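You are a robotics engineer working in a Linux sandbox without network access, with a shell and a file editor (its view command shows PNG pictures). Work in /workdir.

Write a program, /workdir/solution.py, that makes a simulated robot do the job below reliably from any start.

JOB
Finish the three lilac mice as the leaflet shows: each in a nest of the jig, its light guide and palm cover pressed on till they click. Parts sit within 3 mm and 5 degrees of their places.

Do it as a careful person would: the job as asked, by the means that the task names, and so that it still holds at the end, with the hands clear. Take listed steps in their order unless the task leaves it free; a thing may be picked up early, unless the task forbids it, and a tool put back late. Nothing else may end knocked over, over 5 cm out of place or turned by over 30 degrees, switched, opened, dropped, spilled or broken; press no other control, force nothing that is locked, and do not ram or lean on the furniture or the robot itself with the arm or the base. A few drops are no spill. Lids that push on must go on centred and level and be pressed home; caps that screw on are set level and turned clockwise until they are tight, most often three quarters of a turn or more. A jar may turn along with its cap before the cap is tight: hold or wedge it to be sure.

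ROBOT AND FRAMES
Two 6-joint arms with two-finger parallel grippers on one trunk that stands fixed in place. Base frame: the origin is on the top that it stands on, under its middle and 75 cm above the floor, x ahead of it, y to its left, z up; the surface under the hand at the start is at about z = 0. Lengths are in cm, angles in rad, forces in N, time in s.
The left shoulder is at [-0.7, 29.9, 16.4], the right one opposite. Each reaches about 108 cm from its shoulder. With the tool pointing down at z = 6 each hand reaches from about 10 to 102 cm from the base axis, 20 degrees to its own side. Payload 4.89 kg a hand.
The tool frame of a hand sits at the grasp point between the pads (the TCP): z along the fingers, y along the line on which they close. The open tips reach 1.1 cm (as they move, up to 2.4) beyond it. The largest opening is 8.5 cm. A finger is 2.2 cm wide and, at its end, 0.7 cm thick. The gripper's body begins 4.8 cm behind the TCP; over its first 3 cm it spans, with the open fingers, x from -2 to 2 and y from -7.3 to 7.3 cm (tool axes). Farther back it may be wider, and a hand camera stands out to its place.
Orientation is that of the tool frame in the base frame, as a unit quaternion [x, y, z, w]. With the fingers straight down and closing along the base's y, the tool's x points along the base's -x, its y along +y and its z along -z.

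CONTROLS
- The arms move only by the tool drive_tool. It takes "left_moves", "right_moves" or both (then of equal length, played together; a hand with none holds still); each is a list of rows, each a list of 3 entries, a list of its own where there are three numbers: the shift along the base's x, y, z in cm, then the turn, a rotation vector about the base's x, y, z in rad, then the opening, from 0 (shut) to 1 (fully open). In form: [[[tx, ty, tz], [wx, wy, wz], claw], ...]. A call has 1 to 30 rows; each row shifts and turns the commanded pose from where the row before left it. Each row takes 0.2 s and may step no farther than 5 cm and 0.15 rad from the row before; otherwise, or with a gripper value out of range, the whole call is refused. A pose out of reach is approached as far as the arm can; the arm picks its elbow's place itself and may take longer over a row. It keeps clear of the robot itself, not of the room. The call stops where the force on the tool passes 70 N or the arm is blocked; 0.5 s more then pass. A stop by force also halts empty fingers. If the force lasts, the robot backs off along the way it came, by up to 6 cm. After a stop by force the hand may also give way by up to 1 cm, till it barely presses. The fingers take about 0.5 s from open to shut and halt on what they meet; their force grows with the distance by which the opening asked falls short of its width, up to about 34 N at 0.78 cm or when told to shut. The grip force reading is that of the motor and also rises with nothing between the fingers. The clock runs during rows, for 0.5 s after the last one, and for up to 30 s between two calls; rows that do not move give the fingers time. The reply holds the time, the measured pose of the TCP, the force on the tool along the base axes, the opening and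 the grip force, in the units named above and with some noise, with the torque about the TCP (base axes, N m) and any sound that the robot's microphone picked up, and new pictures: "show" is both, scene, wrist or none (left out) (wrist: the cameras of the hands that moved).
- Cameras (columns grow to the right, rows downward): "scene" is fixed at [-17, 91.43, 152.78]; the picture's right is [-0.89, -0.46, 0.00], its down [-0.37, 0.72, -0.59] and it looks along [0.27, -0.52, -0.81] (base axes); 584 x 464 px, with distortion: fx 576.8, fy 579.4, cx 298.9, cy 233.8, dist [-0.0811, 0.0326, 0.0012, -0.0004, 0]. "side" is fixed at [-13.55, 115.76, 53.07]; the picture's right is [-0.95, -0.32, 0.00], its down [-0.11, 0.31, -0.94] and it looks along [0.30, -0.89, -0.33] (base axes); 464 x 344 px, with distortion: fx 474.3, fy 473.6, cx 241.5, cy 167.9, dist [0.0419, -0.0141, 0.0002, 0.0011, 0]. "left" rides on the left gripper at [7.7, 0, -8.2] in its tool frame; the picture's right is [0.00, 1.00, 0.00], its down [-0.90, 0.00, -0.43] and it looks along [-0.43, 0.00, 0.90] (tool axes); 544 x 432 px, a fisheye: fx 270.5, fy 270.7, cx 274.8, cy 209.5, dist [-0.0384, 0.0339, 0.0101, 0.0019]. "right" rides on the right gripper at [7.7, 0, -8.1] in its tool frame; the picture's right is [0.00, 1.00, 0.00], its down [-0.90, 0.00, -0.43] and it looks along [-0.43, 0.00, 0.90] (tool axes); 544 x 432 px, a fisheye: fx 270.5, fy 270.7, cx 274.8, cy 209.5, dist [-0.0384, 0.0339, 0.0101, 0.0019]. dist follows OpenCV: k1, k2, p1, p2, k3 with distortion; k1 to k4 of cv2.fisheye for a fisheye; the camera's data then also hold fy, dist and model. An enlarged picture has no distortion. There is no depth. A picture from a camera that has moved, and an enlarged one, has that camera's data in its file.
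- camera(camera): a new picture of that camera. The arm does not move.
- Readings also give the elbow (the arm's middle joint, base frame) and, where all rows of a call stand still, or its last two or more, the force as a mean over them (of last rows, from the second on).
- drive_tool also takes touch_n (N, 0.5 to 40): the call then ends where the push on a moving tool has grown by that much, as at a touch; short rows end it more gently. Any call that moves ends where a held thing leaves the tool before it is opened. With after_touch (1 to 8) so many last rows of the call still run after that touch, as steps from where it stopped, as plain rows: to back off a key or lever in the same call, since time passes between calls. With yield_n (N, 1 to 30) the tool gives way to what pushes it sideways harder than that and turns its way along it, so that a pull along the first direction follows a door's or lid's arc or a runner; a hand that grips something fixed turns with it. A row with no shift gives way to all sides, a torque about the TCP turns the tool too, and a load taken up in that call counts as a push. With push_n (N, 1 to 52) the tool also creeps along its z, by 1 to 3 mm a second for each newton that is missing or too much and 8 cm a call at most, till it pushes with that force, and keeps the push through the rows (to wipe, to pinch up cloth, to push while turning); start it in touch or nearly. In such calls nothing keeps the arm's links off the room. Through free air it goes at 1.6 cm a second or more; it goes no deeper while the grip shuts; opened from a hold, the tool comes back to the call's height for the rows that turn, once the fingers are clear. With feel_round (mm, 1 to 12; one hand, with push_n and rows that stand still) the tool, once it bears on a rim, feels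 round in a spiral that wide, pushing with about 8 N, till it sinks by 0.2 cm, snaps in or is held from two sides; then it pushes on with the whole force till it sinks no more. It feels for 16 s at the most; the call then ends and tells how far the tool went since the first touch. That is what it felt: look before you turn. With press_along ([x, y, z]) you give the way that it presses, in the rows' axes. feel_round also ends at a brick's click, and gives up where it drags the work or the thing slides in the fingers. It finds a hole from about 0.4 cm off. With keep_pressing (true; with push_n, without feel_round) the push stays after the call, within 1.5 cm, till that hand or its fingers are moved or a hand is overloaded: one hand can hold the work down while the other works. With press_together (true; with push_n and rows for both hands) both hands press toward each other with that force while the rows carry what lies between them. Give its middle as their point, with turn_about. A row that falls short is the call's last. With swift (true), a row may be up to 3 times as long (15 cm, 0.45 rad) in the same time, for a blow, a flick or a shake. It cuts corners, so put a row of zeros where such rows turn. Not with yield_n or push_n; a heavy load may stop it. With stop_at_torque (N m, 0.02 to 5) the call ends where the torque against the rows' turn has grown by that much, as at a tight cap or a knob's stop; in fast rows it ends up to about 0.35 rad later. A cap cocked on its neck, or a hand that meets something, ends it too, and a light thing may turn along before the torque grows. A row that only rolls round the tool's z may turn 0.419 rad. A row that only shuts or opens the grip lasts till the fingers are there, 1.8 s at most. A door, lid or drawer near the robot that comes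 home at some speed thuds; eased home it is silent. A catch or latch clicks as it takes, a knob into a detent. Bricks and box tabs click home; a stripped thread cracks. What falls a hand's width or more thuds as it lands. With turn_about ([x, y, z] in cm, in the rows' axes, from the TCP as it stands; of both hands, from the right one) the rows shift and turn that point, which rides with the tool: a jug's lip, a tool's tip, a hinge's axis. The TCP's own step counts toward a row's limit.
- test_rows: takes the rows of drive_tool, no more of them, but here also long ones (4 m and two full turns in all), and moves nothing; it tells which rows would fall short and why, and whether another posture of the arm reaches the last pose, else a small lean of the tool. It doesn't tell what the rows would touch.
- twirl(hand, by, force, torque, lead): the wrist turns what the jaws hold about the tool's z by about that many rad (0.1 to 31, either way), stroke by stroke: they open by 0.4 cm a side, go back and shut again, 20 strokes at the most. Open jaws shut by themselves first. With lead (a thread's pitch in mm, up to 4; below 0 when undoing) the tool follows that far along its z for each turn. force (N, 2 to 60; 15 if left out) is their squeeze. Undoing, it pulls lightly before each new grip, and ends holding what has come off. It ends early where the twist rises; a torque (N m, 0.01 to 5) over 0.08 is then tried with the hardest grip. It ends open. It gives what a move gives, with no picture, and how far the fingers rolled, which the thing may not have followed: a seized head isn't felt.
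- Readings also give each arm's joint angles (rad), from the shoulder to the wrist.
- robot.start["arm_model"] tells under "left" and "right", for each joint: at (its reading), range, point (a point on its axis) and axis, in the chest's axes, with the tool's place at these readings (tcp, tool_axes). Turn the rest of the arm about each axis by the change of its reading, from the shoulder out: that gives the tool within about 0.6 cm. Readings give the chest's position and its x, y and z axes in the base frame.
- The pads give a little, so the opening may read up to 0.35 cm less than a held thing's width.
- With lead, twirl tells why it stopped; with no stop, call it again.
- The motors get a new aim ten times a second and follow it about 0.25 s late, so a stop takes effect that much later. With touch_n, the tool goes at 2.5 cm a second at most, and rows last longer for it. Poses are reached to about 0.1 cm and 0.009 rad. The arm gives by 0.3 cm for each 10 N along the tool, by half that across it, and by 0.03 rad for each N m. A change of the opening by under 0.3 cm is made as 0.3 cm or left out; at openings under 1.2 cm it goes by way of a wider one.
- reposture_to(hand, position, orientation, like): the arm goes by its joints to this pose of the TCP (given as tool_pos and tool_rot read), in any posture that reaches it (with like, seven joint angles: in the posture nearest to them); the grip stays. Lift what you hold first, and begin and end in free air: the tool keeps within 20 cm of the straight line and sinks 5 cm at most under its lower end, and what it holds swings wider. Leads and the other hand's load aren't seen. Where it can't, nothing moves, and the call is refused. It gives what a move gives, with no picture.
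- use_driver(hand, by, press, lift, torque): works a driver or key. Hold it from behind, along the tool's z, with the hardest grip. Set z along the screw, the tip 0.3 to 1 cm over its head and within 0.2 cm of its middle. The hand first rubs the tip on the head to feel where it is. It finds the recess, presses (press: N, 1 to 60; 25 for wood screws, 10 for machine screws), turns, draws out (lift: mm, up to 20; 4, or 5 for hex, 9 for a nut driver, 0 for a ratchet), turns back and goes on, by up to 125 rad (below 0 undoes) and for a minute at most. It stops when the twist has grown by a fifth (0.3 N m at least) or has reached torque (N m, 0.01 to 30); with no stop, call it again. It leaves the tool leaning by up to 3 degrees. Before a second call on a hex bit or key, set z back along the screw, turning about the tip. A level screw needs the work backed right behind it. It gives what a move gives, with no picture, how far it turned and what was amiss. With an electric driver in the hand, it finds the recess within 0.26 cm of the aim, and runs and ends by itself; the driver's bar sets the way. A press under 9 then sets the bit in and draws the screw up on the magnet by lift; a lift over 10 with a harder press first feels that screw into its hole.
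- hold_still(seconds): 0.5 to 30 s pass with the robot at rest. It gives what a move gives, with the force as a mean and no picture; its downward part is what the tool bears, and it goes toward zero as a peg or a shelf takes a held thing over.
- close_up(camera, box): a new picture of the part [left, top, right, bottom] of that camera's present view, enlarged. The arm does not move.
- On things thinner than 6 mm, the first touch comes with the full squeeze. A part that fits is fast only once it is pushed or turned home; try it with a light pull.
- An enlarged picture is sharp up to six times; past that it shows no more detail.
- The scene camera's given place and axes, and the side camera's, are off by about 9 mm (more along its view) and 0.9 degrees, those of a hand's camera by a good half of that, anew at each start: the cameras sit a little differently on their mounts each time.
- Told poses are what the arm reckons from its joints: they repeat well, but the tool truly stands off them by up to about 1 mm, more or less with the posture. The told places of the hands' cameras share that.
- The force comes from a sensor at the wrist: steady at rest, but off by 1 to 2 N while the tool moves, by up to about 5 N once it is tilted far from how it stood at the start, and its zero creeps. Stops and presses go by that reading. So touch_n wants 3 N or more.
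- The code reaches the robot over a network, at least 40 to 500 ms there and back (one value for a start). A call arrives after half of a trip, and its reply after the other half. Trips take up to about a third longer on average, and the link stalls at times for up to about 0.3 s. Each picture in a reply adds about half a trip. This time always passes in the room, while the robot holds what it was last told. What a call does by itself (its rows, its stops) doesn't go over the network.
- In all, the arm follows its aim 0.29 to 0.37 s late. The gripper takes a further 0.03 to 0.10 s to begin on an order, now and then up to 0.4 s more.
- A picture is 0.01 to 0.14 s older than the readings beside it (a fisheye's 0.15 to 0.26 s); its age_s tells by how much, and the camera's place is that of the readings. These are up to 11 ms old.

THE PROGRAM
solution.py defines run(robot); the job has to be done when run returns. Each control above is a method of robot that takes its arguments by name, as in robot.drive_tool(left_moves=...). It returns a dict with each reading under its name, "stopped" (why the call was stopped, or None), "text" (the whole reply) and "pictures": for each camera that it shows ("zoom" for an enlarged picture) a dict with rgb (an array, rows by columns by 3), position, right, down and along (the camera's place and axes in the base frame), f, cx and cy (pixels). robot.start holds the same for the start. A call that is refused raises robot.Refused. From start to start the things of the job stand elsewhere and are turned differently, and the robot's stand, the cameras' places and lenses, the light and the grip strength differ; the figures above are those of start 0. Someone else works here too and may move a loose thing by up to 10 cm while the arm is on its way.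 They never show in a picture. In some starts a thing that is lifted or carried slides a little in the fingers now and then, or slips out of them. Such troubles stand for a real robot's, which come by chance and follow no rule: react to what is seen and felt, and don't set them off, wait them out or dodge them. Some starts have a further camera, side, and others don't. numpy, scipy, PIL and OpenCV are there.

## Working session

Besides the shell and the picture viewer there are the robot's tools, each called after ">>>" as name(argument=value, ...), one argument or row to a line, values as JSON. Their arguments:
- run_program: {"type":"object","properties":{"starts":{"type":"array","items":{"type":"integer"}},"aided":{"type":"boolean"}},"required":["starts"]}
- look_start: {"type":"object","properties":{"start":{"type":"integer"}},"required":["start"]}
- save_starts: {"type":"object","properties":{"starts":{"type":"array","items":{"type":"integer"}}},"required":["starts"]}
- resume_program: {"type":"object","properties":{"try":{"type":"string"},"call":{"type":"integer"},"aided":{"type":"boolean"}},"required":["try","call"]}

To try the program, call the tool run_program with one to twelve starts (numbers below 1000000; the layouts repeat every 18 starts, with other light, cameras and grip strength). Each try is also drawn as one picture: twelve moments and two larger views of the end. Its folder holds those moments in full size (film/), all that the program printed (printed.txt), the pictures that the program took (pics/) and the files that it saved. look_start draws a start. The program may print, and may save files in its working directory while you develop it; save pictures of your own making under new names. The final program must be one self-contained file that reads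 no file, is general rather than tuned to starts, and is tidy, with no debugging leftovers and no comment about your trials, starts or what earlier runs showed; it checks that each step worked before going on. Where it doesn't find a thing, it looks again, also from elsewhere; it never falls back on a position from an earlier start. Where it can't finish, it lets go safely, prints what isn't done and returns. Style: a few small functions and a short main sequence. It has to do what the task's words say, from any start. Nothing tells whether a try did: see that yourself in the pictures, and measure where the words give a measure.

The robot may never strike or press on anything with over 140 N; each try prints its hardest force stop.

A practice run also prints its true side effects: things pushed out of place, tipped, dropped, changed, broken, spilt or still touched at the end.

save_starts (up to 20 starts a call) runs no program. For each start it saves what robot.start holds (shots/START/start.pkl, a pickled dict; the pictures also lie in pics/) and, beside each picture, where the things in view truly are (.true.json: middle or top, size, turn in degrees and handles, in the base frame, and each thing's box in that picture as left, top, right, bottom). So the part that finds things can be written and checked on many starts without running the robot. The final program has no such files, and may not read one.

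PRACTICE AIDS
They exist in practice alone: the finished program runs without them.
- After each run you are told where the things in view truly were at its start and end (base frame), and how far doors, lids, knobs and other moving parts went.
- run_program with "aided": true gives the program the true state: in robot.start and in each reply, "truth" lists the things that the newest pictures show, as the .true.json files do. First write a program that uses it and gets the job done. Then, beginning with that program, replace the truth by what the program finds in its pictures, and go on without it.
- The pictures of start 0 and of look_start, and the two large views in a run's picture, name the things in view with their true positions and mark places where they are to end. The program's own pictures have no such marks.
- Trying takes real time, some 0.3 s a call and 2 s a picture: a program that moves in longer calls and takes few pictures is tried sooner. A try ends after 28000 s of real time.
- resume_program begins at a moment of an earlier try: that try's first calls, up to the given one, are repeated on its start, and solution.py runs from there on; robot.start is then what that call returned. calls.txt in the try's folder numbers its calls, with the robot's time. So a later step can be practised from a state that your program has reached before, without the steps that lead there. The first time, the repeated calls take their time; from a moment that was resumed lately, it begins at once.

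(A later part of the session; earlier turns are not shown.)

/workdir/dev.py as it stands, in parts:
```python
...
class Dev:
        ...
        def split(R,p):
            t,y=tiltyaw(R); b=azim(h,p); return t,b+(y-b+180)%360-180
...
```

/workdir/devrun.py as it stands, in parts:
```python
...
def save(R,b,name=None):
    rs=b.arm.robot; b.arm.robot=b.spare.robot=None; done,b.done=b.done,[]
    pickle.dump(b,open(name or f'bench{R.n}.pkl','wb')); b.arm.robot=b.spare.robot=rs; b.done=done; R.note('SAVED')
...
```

View /workdir/runs/060_start347/film.png

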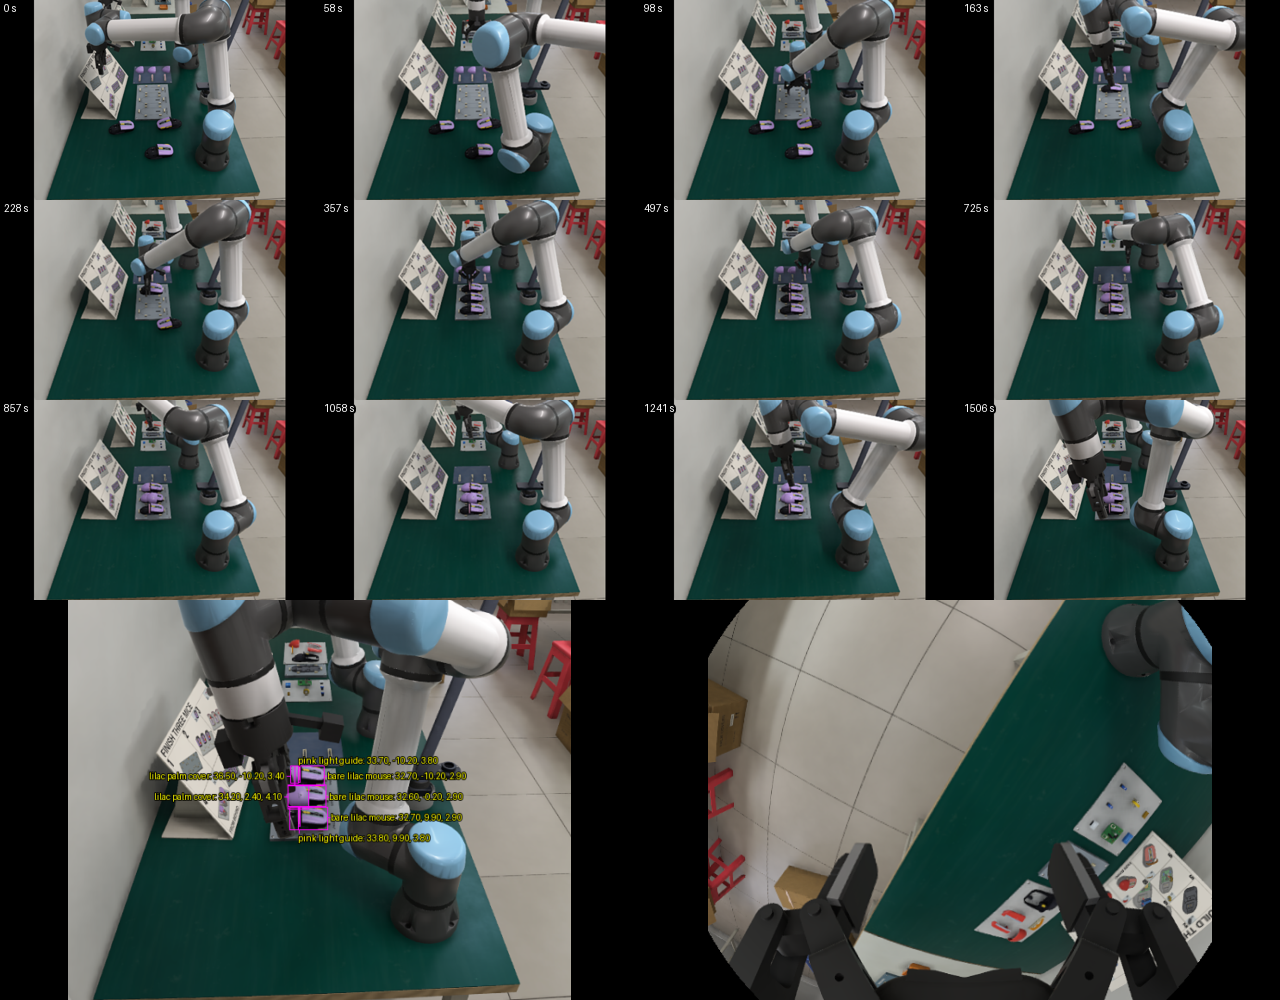

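```bash
cd /workdir; ls runs/060_start347 | head; ls runs/060_start347/pics | wc -l; ls runs/060_start347/pics | sed -n '1,2000p' | tail -n 300 | head -n 40; grep -n -i "left the tool" runs/060_start347/calls.txt | head; sed -n 440,560p runs/060_start347/calls.txt | cut -c1-170
```

```text
calls.txt
film
film.png
pics
printed.txt
solution.py
428
327_zoom.json
327_zoom.png
335_zoom.json
335_zoom.png
336_zoom.json
336_zoom.png
346_zoom.json
346_zoom.png
358_zoom.json
358_zoom.png
359_zoom.json
359_zoom.png
373_zoom.json
373_zoom.png
378_left.json
378_left.png
379_zoom.json
379_zoom.png
384_zoom.json
384_zoom.png
387_zoom.json
387_zoom.png
395_zoom.json
395_zoom.png
396_zoom.json
396_zoom.png
405_zoom.json
405_zoom.png
406_zoom.json
406_zoom.png
419_zoom.json
419_zoom.png
424_left.json
424_left.png
425_zoom.json
425_zoom.png
430_zoom.json
430_zoom.png
433_zoom.json
433_zoom.png
440 752.9 s drive_tool
441 754.6 s drive_tool
442 754.8 s close_up
443 758.9 s drive_tool
444 759.0 s test_rows
445 762.0 s drive_tool
446 762.1 s camera
447 762.7 s close_up
448 770.8 s test_rows
449 774.0 s drive_tool
450 774.2 s camera
451 774.8 s close_up
452 782.4 s test_rows
453 786.2 s drive_tool
454 786.3 s camera
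455 787.0 s test_rows
456 791.8 s drive_tool
457 792.0 s camera
458 792.5 s test_rows
459 797.9 s drive_tool
460 798.1 s camera
461 798.7 s test_rows
462 804.9 s drive_tool
463 805.0 s camera
464 805.6 s test_rows
465 805.7 s test_rows
466 809.0 s drive_tool
467 809.1 s camera
468 811.1 s drive_tool
469 812.7 s drive_tool
470 814.4 s drive_tool
471 816.0 s drive_tool
472 817.6 s drive_tool
473 817.7 s test_rows
474 819.5 s drive_tool
475 819.7 s camera
476 820.4 s test_rows
477 823.5 s drive_tool
478 823.7 s camera
479 824.2 s test_rows
480 827.2 s drive_tool
481 827.3 s camera
482 827.9 s test_rows
483 830.9 s drive_tool
484 831.0 s camera
485 831.6 s test_rows
486 834.8 s drive_tool
487 835.0 s camera
488 835.6 s close_up
489 843.3 s test_rows
490 846.3 s drive_tool
491 846.5 s camera
492 847.0 s close_up
493 853.9 s test_rows
494 856.9 s drive_tool
495 857.0 s camera
496 857.7 s test_rows
497 859.2 s drive_tool
498 860.8 s drive_tool
499 862.6 s drive_tool
500 864.2 s drive_tool
501 865.8 s drive_tool
502 866.0 s test_rows
503 867.7 s drive_tool
504 867.9 s camera
505 868.4 s test_rows
506 871.6 s drive_tool
507 871.8 s camera
508 872.5 s test_rows
509 872.6 s test_rows
510 875.9 s drive_tool
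511 876.0 s camera
512 876.6 s close_up
513 884.8 s test_rows
514 888.0 s drive_tool
515 888.1 s camera
516 888.6 s test_rows
517 891.5 s drive_tool
518 891.7 s camera
519 892.3 s close_up
520 900.3 s test_rows
521 903.3 s drive_tool
522 903.5 s camera
523 904.0 s test_rows
524 907.0 s drive_tool
525 907.1 s camera
526 909.1 s drive_tool
527 910.7 s drive_tool
528 912.5 s drive_tool
529 914.0 s drive_tool
530 915.6 s drive_tool
531 915.8 s test_rows
532 917.5 s drive_tool
533 917.7 s camera
534 918.3 s test_rows
535 921.3 s drive_tool
536 921.4 s camera
537 922.0 s test_rows
538 925.2 s drive_tool
539 925.4 s camera
540 926.0 s close_up
541 934.8 s test_rows
542 938.0 s drive_tool
543 938.1 s camera
544 938.7 s test_rows
545 941.7 s drive_tool
546 941.9 s camera
547 942.4 s test_rows
548 945.6 s drive_tool
549 945.8 s camera
550 946.2 s test_rows
551 949.2 s drive_tool
552 949.4 s camera
553 949.9 s test_rows
554 951.5 s drive_tool
555 953.1 s drive_tool
556 954.9 s drive_tool
557 956.5 s drive_tool
558 958.0 s drive_tool
559 958.2 s test_rows
560 960.0 s drive_tool
```

```bash
cd /workdir && ls runs/060_start347/pics/*.png | sed 's/.*\///' | awk -F_ '$1>=370' | tr '\n' ' '; cat sh2.py; python3 - <<'EOF'
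from PIL import Image, ImageDraw
import glob
fs=sorted(f for f in glob.glob('/workdir/runs/060_start347/pics/*.png') if 378<=int(f.split('/')[-1].split('_')[0])<=492)
print(len(fs))
W=320;H=260
fs=fs[:30]
im=Image.new('RGB',(W*5,H*((len(fs)+4)//5)))
for i,f in enumerate(fs):
    a=Image.open(f).convert('RGB'); a.thumbnail((W,H)); im.paste(a,(i%5*W,i//5*H)); ImageDraw.Draw(im).text((i%5*W+3,i//5*H+3),f.split('/')[-1],fill=(255,255,0))
im.save('/workdir/v/a.png')
EOF
```

```text
373_zoom.png 378_left.png 379_zoom.png 384_zoom.png 387_zoom.png 395_zoom.png 396_zoom.png 405_zoom.png 406_zoom.png 419_zoom.png 424_left.png 425_zoom.png 430_zoom.png 433_zoom.png 439_zoom.png 440_zoom.png 450_zoom.png 451_zoom.png 464_zoom.png 469_left.png 470_zoom.png 475_zoom.png 478_zoom.png 491_zoom.png 495_left.png 496_zoom.png 500_left.png 501_zoom.png 504_left.png 507_left.png 510_left.png 513_left.png 517_left.png 526_left.png 529_left.png 532_left.png 535_left.png 538_left.png 539_zoom.png 542_left.png 543_zoom.png 547_left.png 556_left.png 559_left.png 563_left.png 564_zoom.png 567_left.png 570_left.png 571_zoom.png 575_left.png 578_left.png 586_left.png 589_left.png 592_left.png 593_zoom.png 596_left.png 599_left.png 602_left.png 605_left.png 615_left.png 618_left.png 619_zoom.png 623_left.png 624_zoom.png 647_zoom.png 651_left.png 652_zoom.png 655_left.png 656_zoom.png 660_left.png 682_zoom.png 687_left.png 690_left.png 693_left.png 696_left.png 699_left.png 700_zoom.png 701_zoom.png 705_left.png 708_left.png 716_left.png 719_left.png 723_left.png 724_zoom.png 727_left.png 730_left.png 733_left.png 736_left.png 745_left.png 748_left.png 752_left.png 755_left.png 758_left.png 759_zoom.png 760_zoom.png 764_left.png 767_left.png 775_left.png 778_left.png 781_left.png 782_zoom.png 785_left.png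 788_left.png 791_left.png 794_left.png 803_left.png 806_left.png 811_left.png 814_left.png 817_left.png 818_zoom.png 819_zoom.png 822_left.png 825_left.png 833_left.png 836_left.png 839_left.png 842_left.png 845_left.png 848_left.png 851_left.png 861_left.png 865_left.png 868_left.png 871_left.png 874_left.png 875_zoom.png 878_left.png 881_left.png 889_left.png 892_left.png 895_left.png 898_left.png 901_left.png 904_left.png 907_left.png 917_left.png 920_left.png 924_left.png 927_left.png 930_left.png 931_zoom.png 934_left.png 937_left.png """python3 sh2.py cols scale run:idx,idx ..."""
from show import *
ims,lab=[],[]
for a in sys.argv[3:]:
    r,I=a.split(':'); L=load(r.replace('s','_start')+'/../'+'' if False else r.replace('s','_start')) if False else pickle.load(open(f"/workdir/runs/{r.replace('s','_start')}/log.pkl",'rb'))
    for i in map(int,I.split(',')): ims.append(draw(L[i])); lab.append(f"{r[3:]} {i} {L[i].get('tag','')} {L[i].get('match',0):.2f}")
mont(ims,'v/a.png',int(sys.argv[1]),float(sys.argv[2]),lab)
23
```

View /workdir/v/a.png

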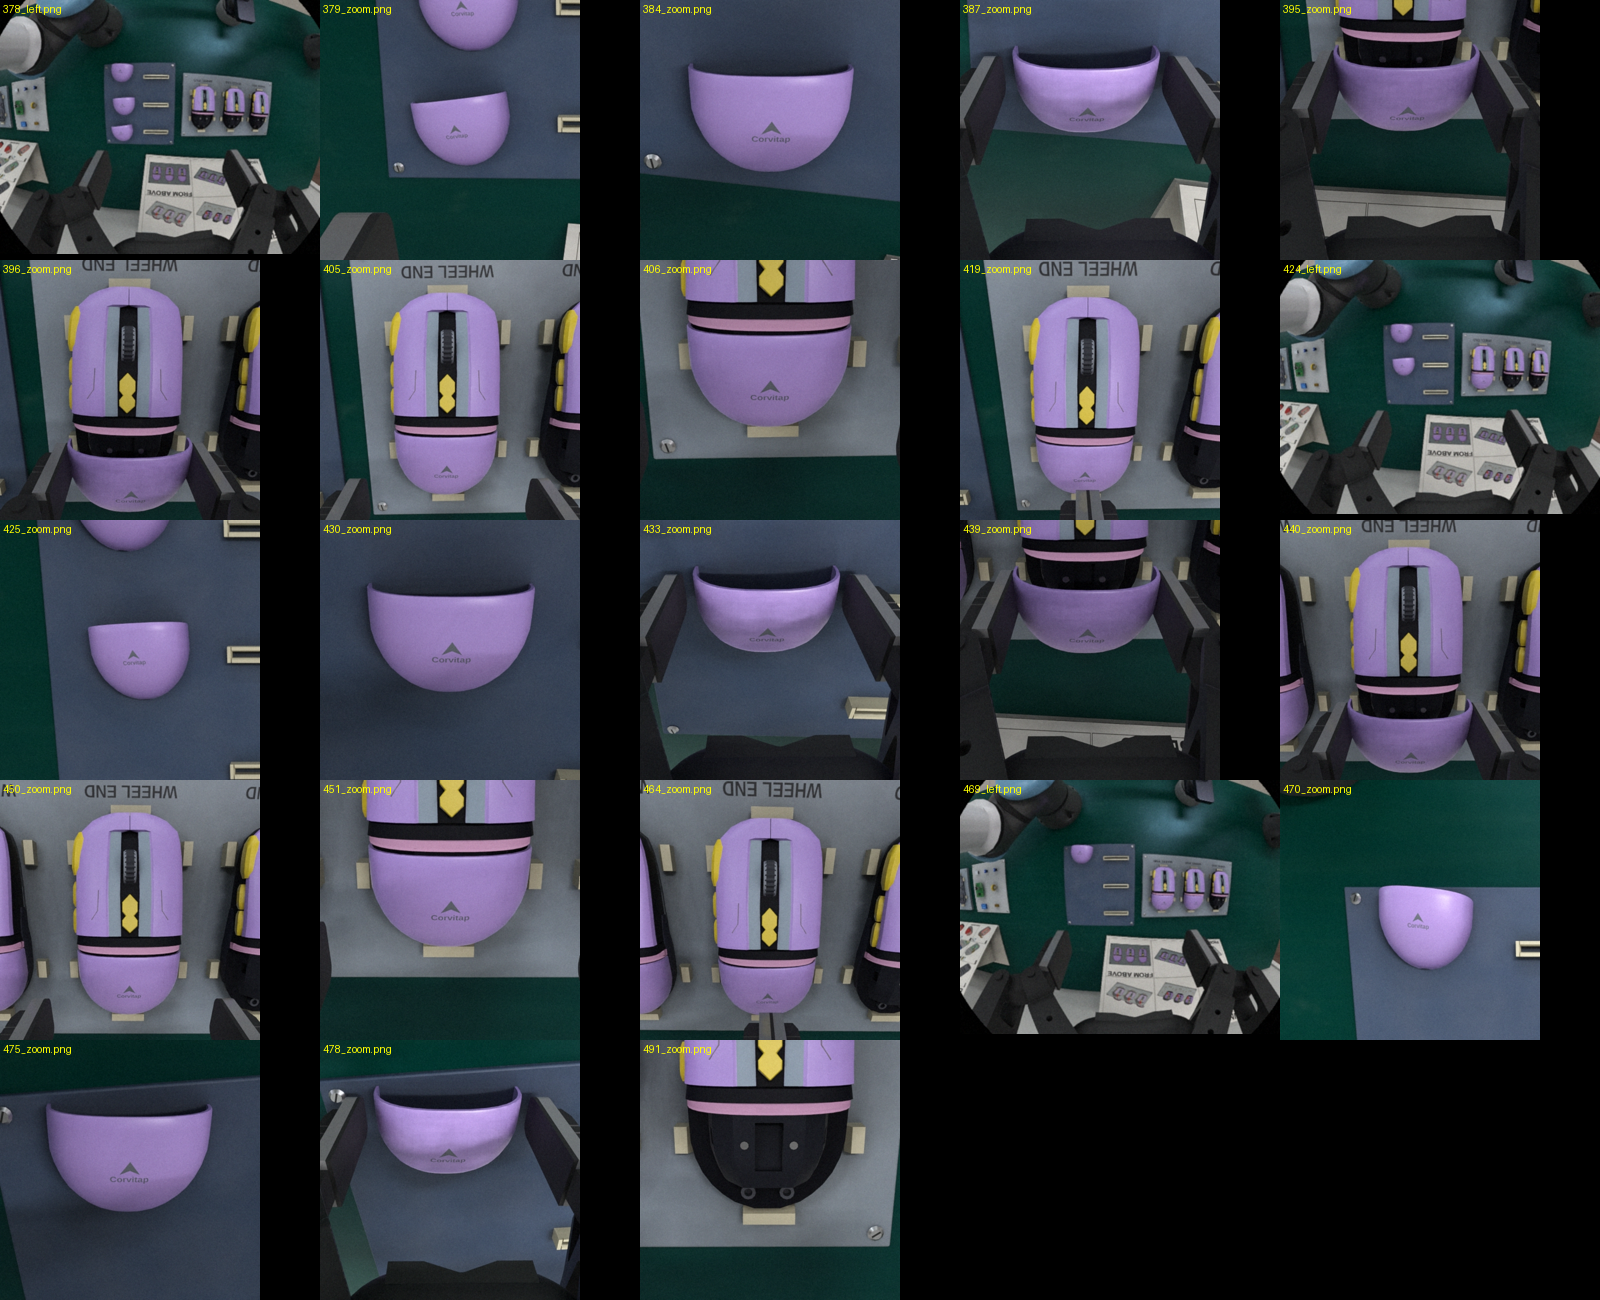

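```bash
cd /workdir && cat > pm.py <<'EOF'
import sys,glob
from PIL import Image, ImageDraw
run,cols,W=sys.argv[1],int(sys.argv[2]),int(sys.argv[3]); ids=[int(i) for i in sys.argv[4].split(',')]
fs=[f for i in ids for f in glob.glob(f'/workdir/runs/{run}/pics/{i:03d}_*.png')]
H=int(W*.85)
im=Image.new('RGB',(W*cols,H*((len(fs)+cols-1)//cols)))
for i,f in enumerate(fs):
    a=Image.open(f).convert('RGB'); s=min(W/a.width,H/a.height); a=a.resize((int(a.width*s),int(a.height*s)),Image.LANCZOS); im.paste(a,(i%cols*W,i//cols*H)); ImageDraw.Draw(im).text((i%cols*W+3,i//cols*H+3),f.split('/')[-1],fill=(255,255,0))
im.save('/workdir/v/a.png')
EOF
python3 pm.py 060_start347 4 400 495,496,501,539,543,564,619,624,647,652,656,682,700,701,724,931
```

```text
(no output)
```

View /workdir/v/a.png

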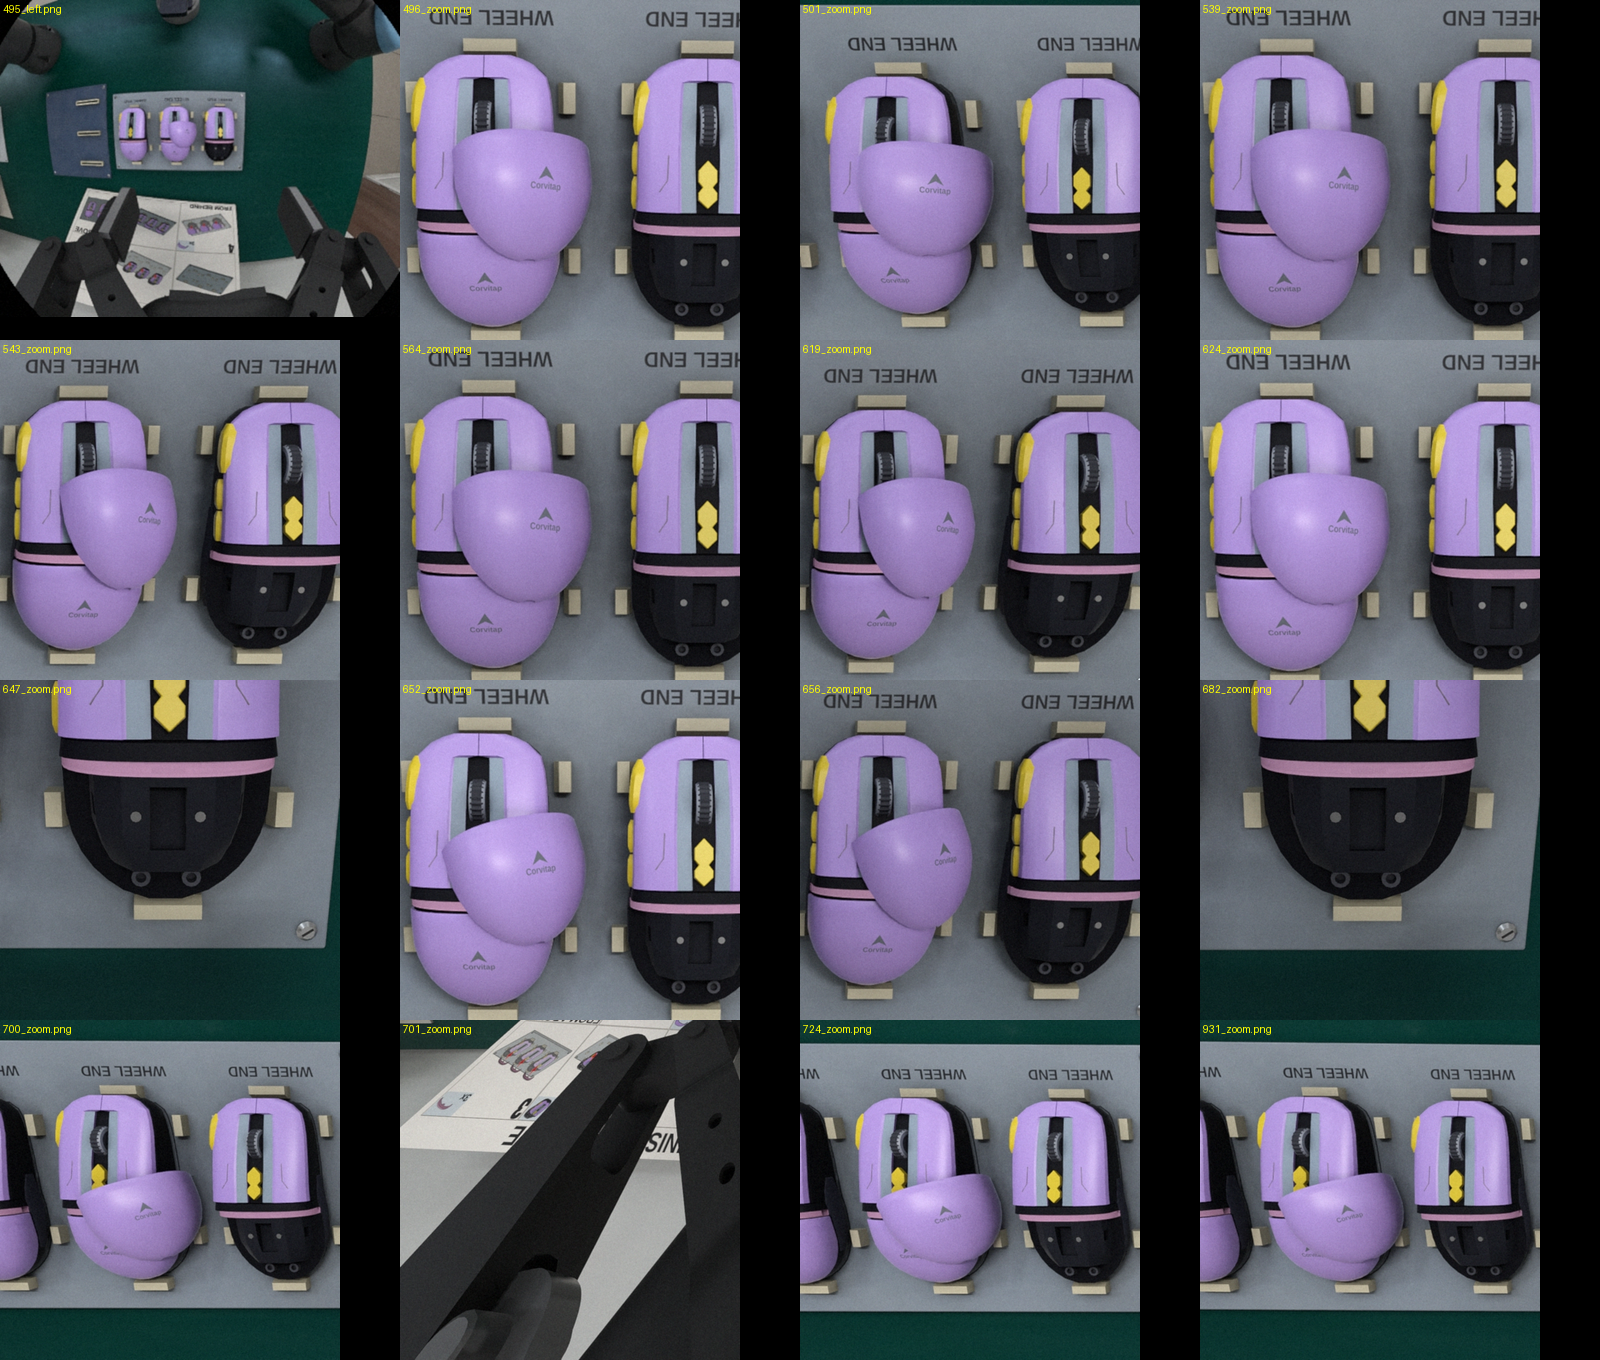

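```bash
cd /workdir && cat res.py; echo -----; cat plain.py; echo -----; cat inject.py; echo -----; cat spy.py; echo ----; cat show.py; echo ---; cat pts.sh; cat runs/060_start347/pics/496_zoom.json; sed -n 425,441p runs/060_start347/calls.txt
```

```text
"""dev: go on from a logged moment, as after a mishap"""
import devrun, main as M, numpy as np, glob, re, pickle
def where(start):
    def hit(l):
        m=re.search(r" t ([\d.]+) p (\[.*?\])",l)
        return m and abs(float(m[1])-start['time'])<.35 and min(np.linalg.norm(np.subtract(eval(m[2]),start[h+'_tool_pos'])) for h in ('left','right'))<.3
    for f in sorted(glob.glob('/workdir/runs/*/spy.txt')):
        item=None
        for l in open(f):
            w=l.split()
            if len(w)>1 and w[1]=='ITEM': item=(int(w[0]),' '.join(w[2:-1]),int(w[-1]))
            if item and hit(l): return f[:-7],item
def f(R,more=0,mishap=True):
    d,(n,name,y)=where(R.start); b=devrun.restore(R,f'{d}bench{n}.pkl'); R.note('FROM',d,n,name,y)
    b.tried=[]; b.vacated=getattr(b,'vacated',{})
    if b.arm.pose[0,3]<0: b.arm,b.spare=b.spare,b.arm
    for a in (b.arm,b.spare): a.put_back_at=None; a.claw=float(np.clip(a.width/8.5,0,1)) if a.squeeze<1.5 else 0.; a.parked=a.pose[0,3]<0
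    todo=[(k,yy) for k in (M.MOUSE,M.GUIDE,M.COVER) for yy in M.NEST_YS]
    i=[(k.name,yy) for k,yy in todo].index((name,y)); b.done,todo=todo[:i],todo[i:][:1+more]
    b.clear_up(); find0=M.find; st=[mishap]
    def find(bench,kind,y,m):
        if st[0]: m=bench.arm.pose[:2,3]; st[0]=False
        return find0(bench,kind,y,m)
    M.find=find
    for k,yy in todo:
        devrun.save(R,b); R.note('ITEM',k.name,yy); M.install(b,k,yy); M.print('DONE',k.name,yy)
    b.clear_up()
def run(robot,**k): devrun.run(robot,lambda R:f(R,**k))
-----
"""dev: the real run(), logged, with the bench saved at each item"""
import devrun, main as M
def f(R):
    inst=M.install
    def install(b,kind,y):
        devrun.save(R,b); R.note('ITEM',kind.name,y); return inst(b,kind,y)
    M.install=install; M.run(R)
def run(robot): devrun.run(robot,f)
-----
"""dev: whole job with drops put in at random rows of the carries"""
import devrun, main as M, numpy as np
P={'mouse':0,'light guide':1,'palm cover':.8,'fallen light guide':0,'tipped palm cover':0}
def f(R,P=P,N=1,kinds=None):
    rng=np.random.default_rng(int(abs(R.start['left_tool_pos'][0]*1000+R.start['right_tool_pos'][1]*77)))
    st=dict(left=None,n=0,arm=None); hold0,drive0=M.close_on,M.Arm.drive
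    def hold(arm,kind,*a,**k):
        st['left']=None; r=hold0(arm,kind,*a,**k)
        if st['n']<N and rng.random()<P.get(kind.name,0): st.update(left=int(rng.integers(2,24 if kind is not M.MOUSE else 32)),arm=arm,kind=kind)
        return r
    def drive(arm,rows,**o):
        if st['left'] is not None and arm is st['arm']:
            if arm.put_back_at is None or len(rows)==1 and arm.pose[2,3]<8.5: st['left']=None
            elif st['left']>=len(rows): st['left']-=len(rows)
            else:
                k=st['left']; st['left']=None; st['n']+=1; c=min(1,(float(arm.width)+1.2)/8.5)
                rr=rows[max(0,k-27):k]+[[a,b,c] for a,b,_ in rows[k:k+2]]
                if k>27: drive0(arm,rows[:k-27])
                arm.read(arm.robot.drive_tool(**{arm.side+'_moves':rr+[[M.STILL,M.STILL,c]]}))
                reply=dict(drive0(arm,[])); reply['stopped']='INJECTED '+st['kind'].name
                return reply
        return drive0(arm,rows,**o)
    M.close_on,M.Arm.drive=hold,drive
    b=M.Bench(R); b.set_up(); fails=0
    for kind in kinds or (M.MOUSE,M.GUIDE,M.COVER):
        for y in M.NEST_YS:
            st['n']=0; devrun.save(R,b); R.note('ITEM',kind.name,y)
            try: M.install(b,kind,y)
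            except M.Trouble as t:
                M.print('FAILED',kind.name,y); fails+=1
                if kind is M.MOUSE or fails>1: return
    b.clear_up(); b.arm.rise(38)
def run(robot):
    pr=None
    devrun.run(robot,f)
-----
import pickle,time,numpy as np
class Spy:
    """records pictures and short notes of every call"""
    def __init__(s,r): s._r=r; s.start=r.start; s.Refused=r.Refused; s.pics=[]; s.n=0; s.truth=r.start.get('truth'); s.f=open('spy.txt','w'); s.tag=''; s.last=r.start
    def note(s,*a): print(s.n,*a,file=s.f,flush=True)
    def __getattr__(s,name):
        def call(**k):
            s.n+=1; r=getattr(s._r,name)(**k)
            if name=='test_rows': s.note('  test',r['text'][:150].replace('\n',' ')); return r
            if 'left_tool_pos' in r: s.last=r
            if r.get('truth'): s.truth=r['truth']
            for c,p in (r.get('pictures') or {}).items(): s.pics.append(dict(n=s.n,h=k.get('camera',c),pic=p,truth=r.get('truth'),tag=s.tag,reply={a:b for a,b in s.last.items() if a not in('pictures','text','truth','arm_model')}))
            if name=='drive_tool':
                h='left' if 'left_moves' in k else 'right'
                extra=' '.join(l for l in r['text'].split('\n') if not l.startswith(('left_','right_','chest','time','left joints','right joints','truth')))
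                s.note('  ',h[0],len(k[h+'_moves']),{a:b for a,b in k.items() if 'moves' not in a} or '','t',r['time'],'p',r[h+'_tool_pos'],'F',r[h+'_ft_force'],'w',r[h+'_width'],'g',r[h+'_grasp_force'],extra[:160])
            return r
        return call
    def dump(s): pickle.dump(s.pics,open('log.pkl','wb'))
----
"""python3 show.py RUNGLOB cols scale idx..."""
import sys,glob,pickle,numpy as np,cv2
import main as M
from mont import mont
KIND={k.name:k for k in (M.JIG,M.MOUSE,M.GUIDE,M.COVER,M.FALLEN,M.TIPPED,M.OVERTURNED)}; KIND['upturned palm cover']=M.TIPPED
def load(d):
    return pickle.load(open(glob.glob(f'/workdir/runs/{d}*/log.pkl')[0],'rb'))
def view(e):
    v=M.View(e['pic'],e['pose'],e.get('balance',1.0)); v.e=e; return v
def draw(e,pose=None,kind=None,marks=True):
    v=view(e); im=np.ascontiguousarray(np.uint8(e['pic']['rgb'])[...,::-1])
    pose=e.get('fit') if pose is None else pose
    if pose is not None and marks:
        for plane,s in (kind or KIND[e['kind']]).edges(v,pose):
            px,n=M.find_edges(v,np.eye(4),plane,M.place(pose,s),.1); q=v.project(M.place(pose,s.mean(1))); er=abs(((q-px)*n).sum(1))
            for p,ee in zip(q,er): cv2.circle(im,tuple(np.int32(np.clip(p,-999,999)*16)),24,(0,255,0) if ee<.04 else (0,0,255),-1,cv2.LINE_AA,4)
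    return im
if __name__=='__main__':
    L=load(sys.argv[1]); I=[int(i) for i in sys.argv[4:]]
    mont([draw(L[i]) for i in I],'v/a.png',int(sys.argv[2]),float(sys.argv[3]),[f"{i} {L[i].get('tag','')} {L[i].get('match',0):.2f}" for i in I])
---
#!/bin/bash
# pts.sh RUN : resume points (calls.txt numbers) of the first trouble of each item
python3 - $1 <<'PY'
import sys,re
d='runs/'+sys.argv[1]; C=[l for l in open(d+'/calls.txt')]; t=0; item=''; first=False; o=[]
for l in open(d+'/spy.txt'):
    m=re.search(r" t ([\d.]+) p",l)
    if m: t=float(m[1])
    if ' ITEM ' in l: item=' '.join(l.split()[2:]); first=True
    if 'PRINT' in l and first:
        first=False; c=min((c for c in C if 'drive_tool' in c),key=lambda c:abs(float(re.findall(r"[\d.]+",c)[-1])-t)); o.append(f"{item}: {c.split()[0]}")
print(sys.argv[1],'; '.join(o))
PY
{"position": [26.13, 6.02, 47.43], "right": [-0.0058, 1.0, 0.0027], "down": [0.972, 0.005, 0.2351], "along": [0.2351, 0.0039, -0.972], "f": 1529.5, "cx": 349.0, "cy": 460.0, "age_s": 0.19}425 724.7 s drive_tool
426 724.8 s close_up
427 726.6 s drive_tool
428 730.8 s drive_tool
429 730.9 s close_up
430 732.7 s drive_tool
431 734.3 s drive_tool
432 735.9 s drive_tool
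433 738.4 s drive_tool
434 740.4 s drive_tool
435 744.6 s drive_tool
436 746.1 s drive_tool
437 747.7 s drive_tool
438 749.5 s drive_tool
439 751.1 s drive_tool
440 752.9 s drive_tool
441 754.6 s drive_tool
```

```bash
cd /workdir && cat devrun.py; cat > solution.py <<'EOF'
import sys; sys.path.insert(0,'/workdir')
import main; main.ATTEMPTS=3
from plain import run
EOF
```

```text
"""dev wrapper: logs every measurement against the truth"""
import numpy as np, traceback, pickle, time
import main
from spy import Spy
np.set_printoptions(suppress=True,linewidth=200,precision=2)
KEY={'overturned mouse':'lilac mouse','tipped palm cover':'cover','fallen light guide':'guide','mouse':'lilac mouse','light guide':'guide','palm cover':'cover'}
def wrap(robot):
    R=Spy(robot); st={}
    look0,fit0,meas0,cal0=main.Arm.look,main.best_fit,main.measure,main.calibrate
    def look(a,*x,**k):
        v=look0(a,*x,**k); R.pics[-1].update(pose=v.pose.copy(),balance=a.balance,hand=a.pose.copy()); return v
    def fit(*a,**k):
        st['f']=fit0(*a,**k); st.setdefault('all',[]).append(st['f']); return st['f']
    def cal(arm,jig):
        cal0(arm,jig); R.note('CAL',arm.side,main.numbers(jig),main.numbers(arm.jig),arm.balance)
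    def measure(arm,kind,guess,*a,**k):
        p=None
        try:
            p=meas0(arm,kind,guess,*a,**k); return p
        finally:
            b=st['f']; n=main.numbers(b.pose)
            R.pics[-1].update(kind=kind.name,guess=guess,fit=b.pose,match=b.match,tag=traceback.extract_stack()[-2].name)
            s=f"M {R.pics[-1]['tag']} {arm.side[0]} {kind.name[-5:]} #{len(R.pics)-1} m={b.match:.2f} {'' if p is not None else 'NONE'} at {n[:4]} d {main.numbers(np.linalg.inv(guess)@b.pose)}"
            T=[t for t in (R.truth or []) if KEY.get(kind.name,'?') in t['name'] and 'size' in t]
            if T:
                c=main.place(b.pose,[0,0,1.9 if kind.name=='mouse' else 0]); t=min(T,key=lambda t:np.linalg.norm(c-t['centre']))
                s+=f" err {c-t['centre']} {(n[3]-t['yaw']-90+180)%360-180:.1f} tilt {t['tilt']}"
            R.note(s)
    rec0=main.recognise
    def recognise(arm,kinds,spot):
        st['all']=[]; p=rec0(arm,kinds,spot)
        k,b=max(zip(kinds,st['all'][-len(kinds):]),key=lambda kb:kb[1].match+.06*(kb[0] is kinds[0]))
        R.pics[-1].update(kind=k.name,guess=spot,fit=b.pose,match=b.match,tag='recognise')
        T=[t for t in (R.truth or []) if KEY.get(k.name,'?') in t['name'] and 'size' in t]; c=b.pose[:3,3]
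        t=min(T,key=lambda t:np.linalg.norm(c-t['centre'])) if T else None
        R.note(f"R {arm.side[0]} {k.name[:6]} #{len(R.pics)-1} m={np.array([x.match for x in st['all']])} {'' if p else 'NONE'} at {main.numbers(b.pose)}",*((t['centre'],t['tilt']) if t else ()))
        return p
    main.recognise=recognise
    ins0,cp0=main.inspect,main.choose_pinch
    def inspect(arm,*a):
        st['f']=None
        try: return ins0(arm,*a)
        finally:
            b=st['f']; kind=a[0] if len(a)>1 else main.FALLEN
            if b:
                p=b.pose
                for e in R.pics[-3:]: e.update(kind=kind.name,guess=a[-1],fit=p,match=b.match,tag='inspect')
                T=[t for t in (R.truth or []) if KEY[kind.name] in t['name'] and 'size' in t]; t=min(T,key=lambda t:np.linalg.norm(p[:3,3]-t['centre'])) if T else None
                R.note(f"I #{len(R.pics)-2} m={b.match:.2f} at {main.numbers(p)} up {p[2,0]:.2f}",*(('err',p[:3,3]-t['centre'],t['tilt']) if t else ()))
    def cp(b,g):
        p=cp0(b,g); R.note(f"P room {p.room:.2f} level {p.level:.2f} open {p.opening:.1f} sh {p.at_shoulder} hem {p.hemmed_in} hand {main.numbers(p.hand)[:4]}"); return p
    main.inspect,main.choose_pinch=inspect,cp
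    def pr(*a): R.note('PRINT',*a); ('INJECTED' in str(a) or 'first' in str(a)) or print(R.n,' '.join(map(str,a)).replace('Trying again: ','').replace('the ','').replace('light ','').replace(' where it was expected',' there').replace('arm did not arrive','')[:52])
    main.Arm.look,main.best_fit,main.measure,main.calibrate,main.print=look,fit,measure,cal,pr
    return R
def run(robot,f=None):
    R=wrap(robot); t=time.time()
    try: (f or main.run)(R)
    except Exception: s=traceback.format_exc(); R.note(s); print(s[-120:])
    finally: R.dump(); print('calls',R.n,'pics',len(R.pics),'t',R.last['time'],'real',round(time.time()-t))

def save(R,b,name=None):
    rs=b.arm.robot; b.arm.robot=b.spare.robot=None; done,b.done=b.done,[]
    pickle.dump(b,open(name or f'bench{R.n}.pkl','wb')); b.arm.robot=b.spare.robot=rs; b.done=done; R.note('SAVED')
def restore(R,path):
    b=pickle.load(open(path,'rb'))
    for a in (b.arm,b.spare): a.robot=R; a.read(R.start)
    return b
```

>>> run_program(
  starts=[347],
)

```text
start 347: the program ran to its end; ended at 522 s after 259 calls; force stops 0; side effects: none; picture: runs/061_start347/film.png
truly, at the start (base frame, cm): bare lilac mouse middle [23.6, 20.2, 1.9], turned 101.0 degrees; bare lilac mouse middle [48.1, 22.2, 1.9], turned -77.0 degrees; bare lilac mouse middle [29.7, 38.5, 1.9], turned -84.0 degrees; pink light guide middle [23.8, -23.8, 1.6], turned -90.0 degrees; lilac palm cover middle [22.5, -34.0, 1.6], turned -95.0 degrees; pink light guide middle [32.0, -23.8, 1.6], turned -90.0 degrees; lilac palm cover middle [32.5, -33.3, 1.6], turned -87.0 degrees; pink light guide middle [40.2, -23.8, 1.6], turned -90.0 degrees; lilac palm cover middle [40.8, -34.1, 1.6], turned -83.0 degrees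; leaflet middle [59.1, -6.7, 13.3], turned -95.0 degrees; yellow thumb button middle [47.5, 18.9, 2.2], slid to -0.0 (shut 0.0, open 0.1); yellow speed button middle [47.1, 22.0, 3.4], slid to -0.0 (shut 0.0, open 0.1); left mouse button middle [45.9, 19.9, 2.7], turned to -0.0 degrees (shut 0.0, open 1.0); scroll wheel middle [44.7, 21.5, 2.4], turned to -0.0 degrees (shut 0.0, open 360.0); right mouse button middle [45.1, 23.4, 2.7], turned to -0.0 degrees (shut 0.0, open 1.0); right mouse button middle [26.5, 19.0, 2.7], turned to -0.0 degrees (shut 0.0, open 1.0)
truly, at the end (base frame, cm): bare lilac mouse middle [32.6, 10.0, 2.9], turned -90.0 degrees; bare lilac mouse middle [32.7, 0.0, 2.9], turned -90.0 degrees; bare lilac mouse middle [32.7, -9.9, 2.9], turned -90.0 degrees; pink light guide middle [23.8, -23.8, 1.6], turned -90.0 degrees; lilac palm cover middle [22.5, -34.0, 1.6], turned -95.0 degrees; pink light guide middle [32.0, -23.8, 1.6], turned -90.0 degrees; lilac palm cover middle [32.5, -33.3, 1.6], turned -87.0 degrees; pink light guide middle [34.6, -10.3, 4.1], turned -87.0 degrees; lilac palm cover middle [40.8, -34.1, 1.6], turned -83.0 degrees; yellow speed button middle [31.8, -9.9, 4.4], slid to -0.0 (shut 0.0, open 0.1); yellow speed button middle [31.7, 0.0, 4.4], slid to -0.0 (shut 0.0, open 0.1); right mouse button middle [30.1, -8.1, 3.7], turned to -0.0 degrees (shut 0.0, open 1.0); left mouse button middle [30.1, -11.8, 3.7], turned to -0.0 degrees (shut 0.0, open 1.0); left mouse button middle [30.0, -1.8, 3.7], turned to -0.0 degrees (shut 0.0, open 1.0); yellow thumb button middle [31.4, -3.1, 3.2], slid to -0.0 (shut 0.0, open 0.1); scroll wheel middle [29.3, -9.9, 3.4], turned to -0.0 degrees (shut 0.0, open 360.0)
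truly, parts that move: yellow thumb button slides from 0 (shut) to 1 (open) mm: -0 at the start, -0 to -0 on the way, -0 at the end; yellow speed button slides from 0 (shut) to 1 (open) mm: -0 at the start, -0 to -0 on the way, -0 at the end; left mouse button turns from 0 (shut) to 1 (open) degrees: -0 at the start, -0 to -0 on the way, -0 at the end; scroll wheel turns from 0 (shut) to 360 (open) degrees: -0 at the start, -0 to -0 on the way, -0 at the end; right mouse button turns from 0 (shut) to 1 (open) degrees: -0 at the start, -0 to -0 on the way, -0 at the end; right mouse button turns from 0 (shut) to 1 (open) degrees: -0 at the start, -0 to -0 on the way, -0 at the end; right mouse button turns from 0 (shut) to 1 (open) degrees: -0 at the start, -0 to -0 on the way, -0 at the end; right mouse button turns from 0 (shut) to 1 (open) degrees: -0 at the start, -0 to -0 on the way, -0 at the end
159 left : stopped in row 12 (left hand): held thing lef
222 guide does not go into its groove.
250 fallen guide was not gripped.
254 Stopped: guide could not be fitted. Not done: guide 
calls 259 pics 55 t 522.2 real 904
```

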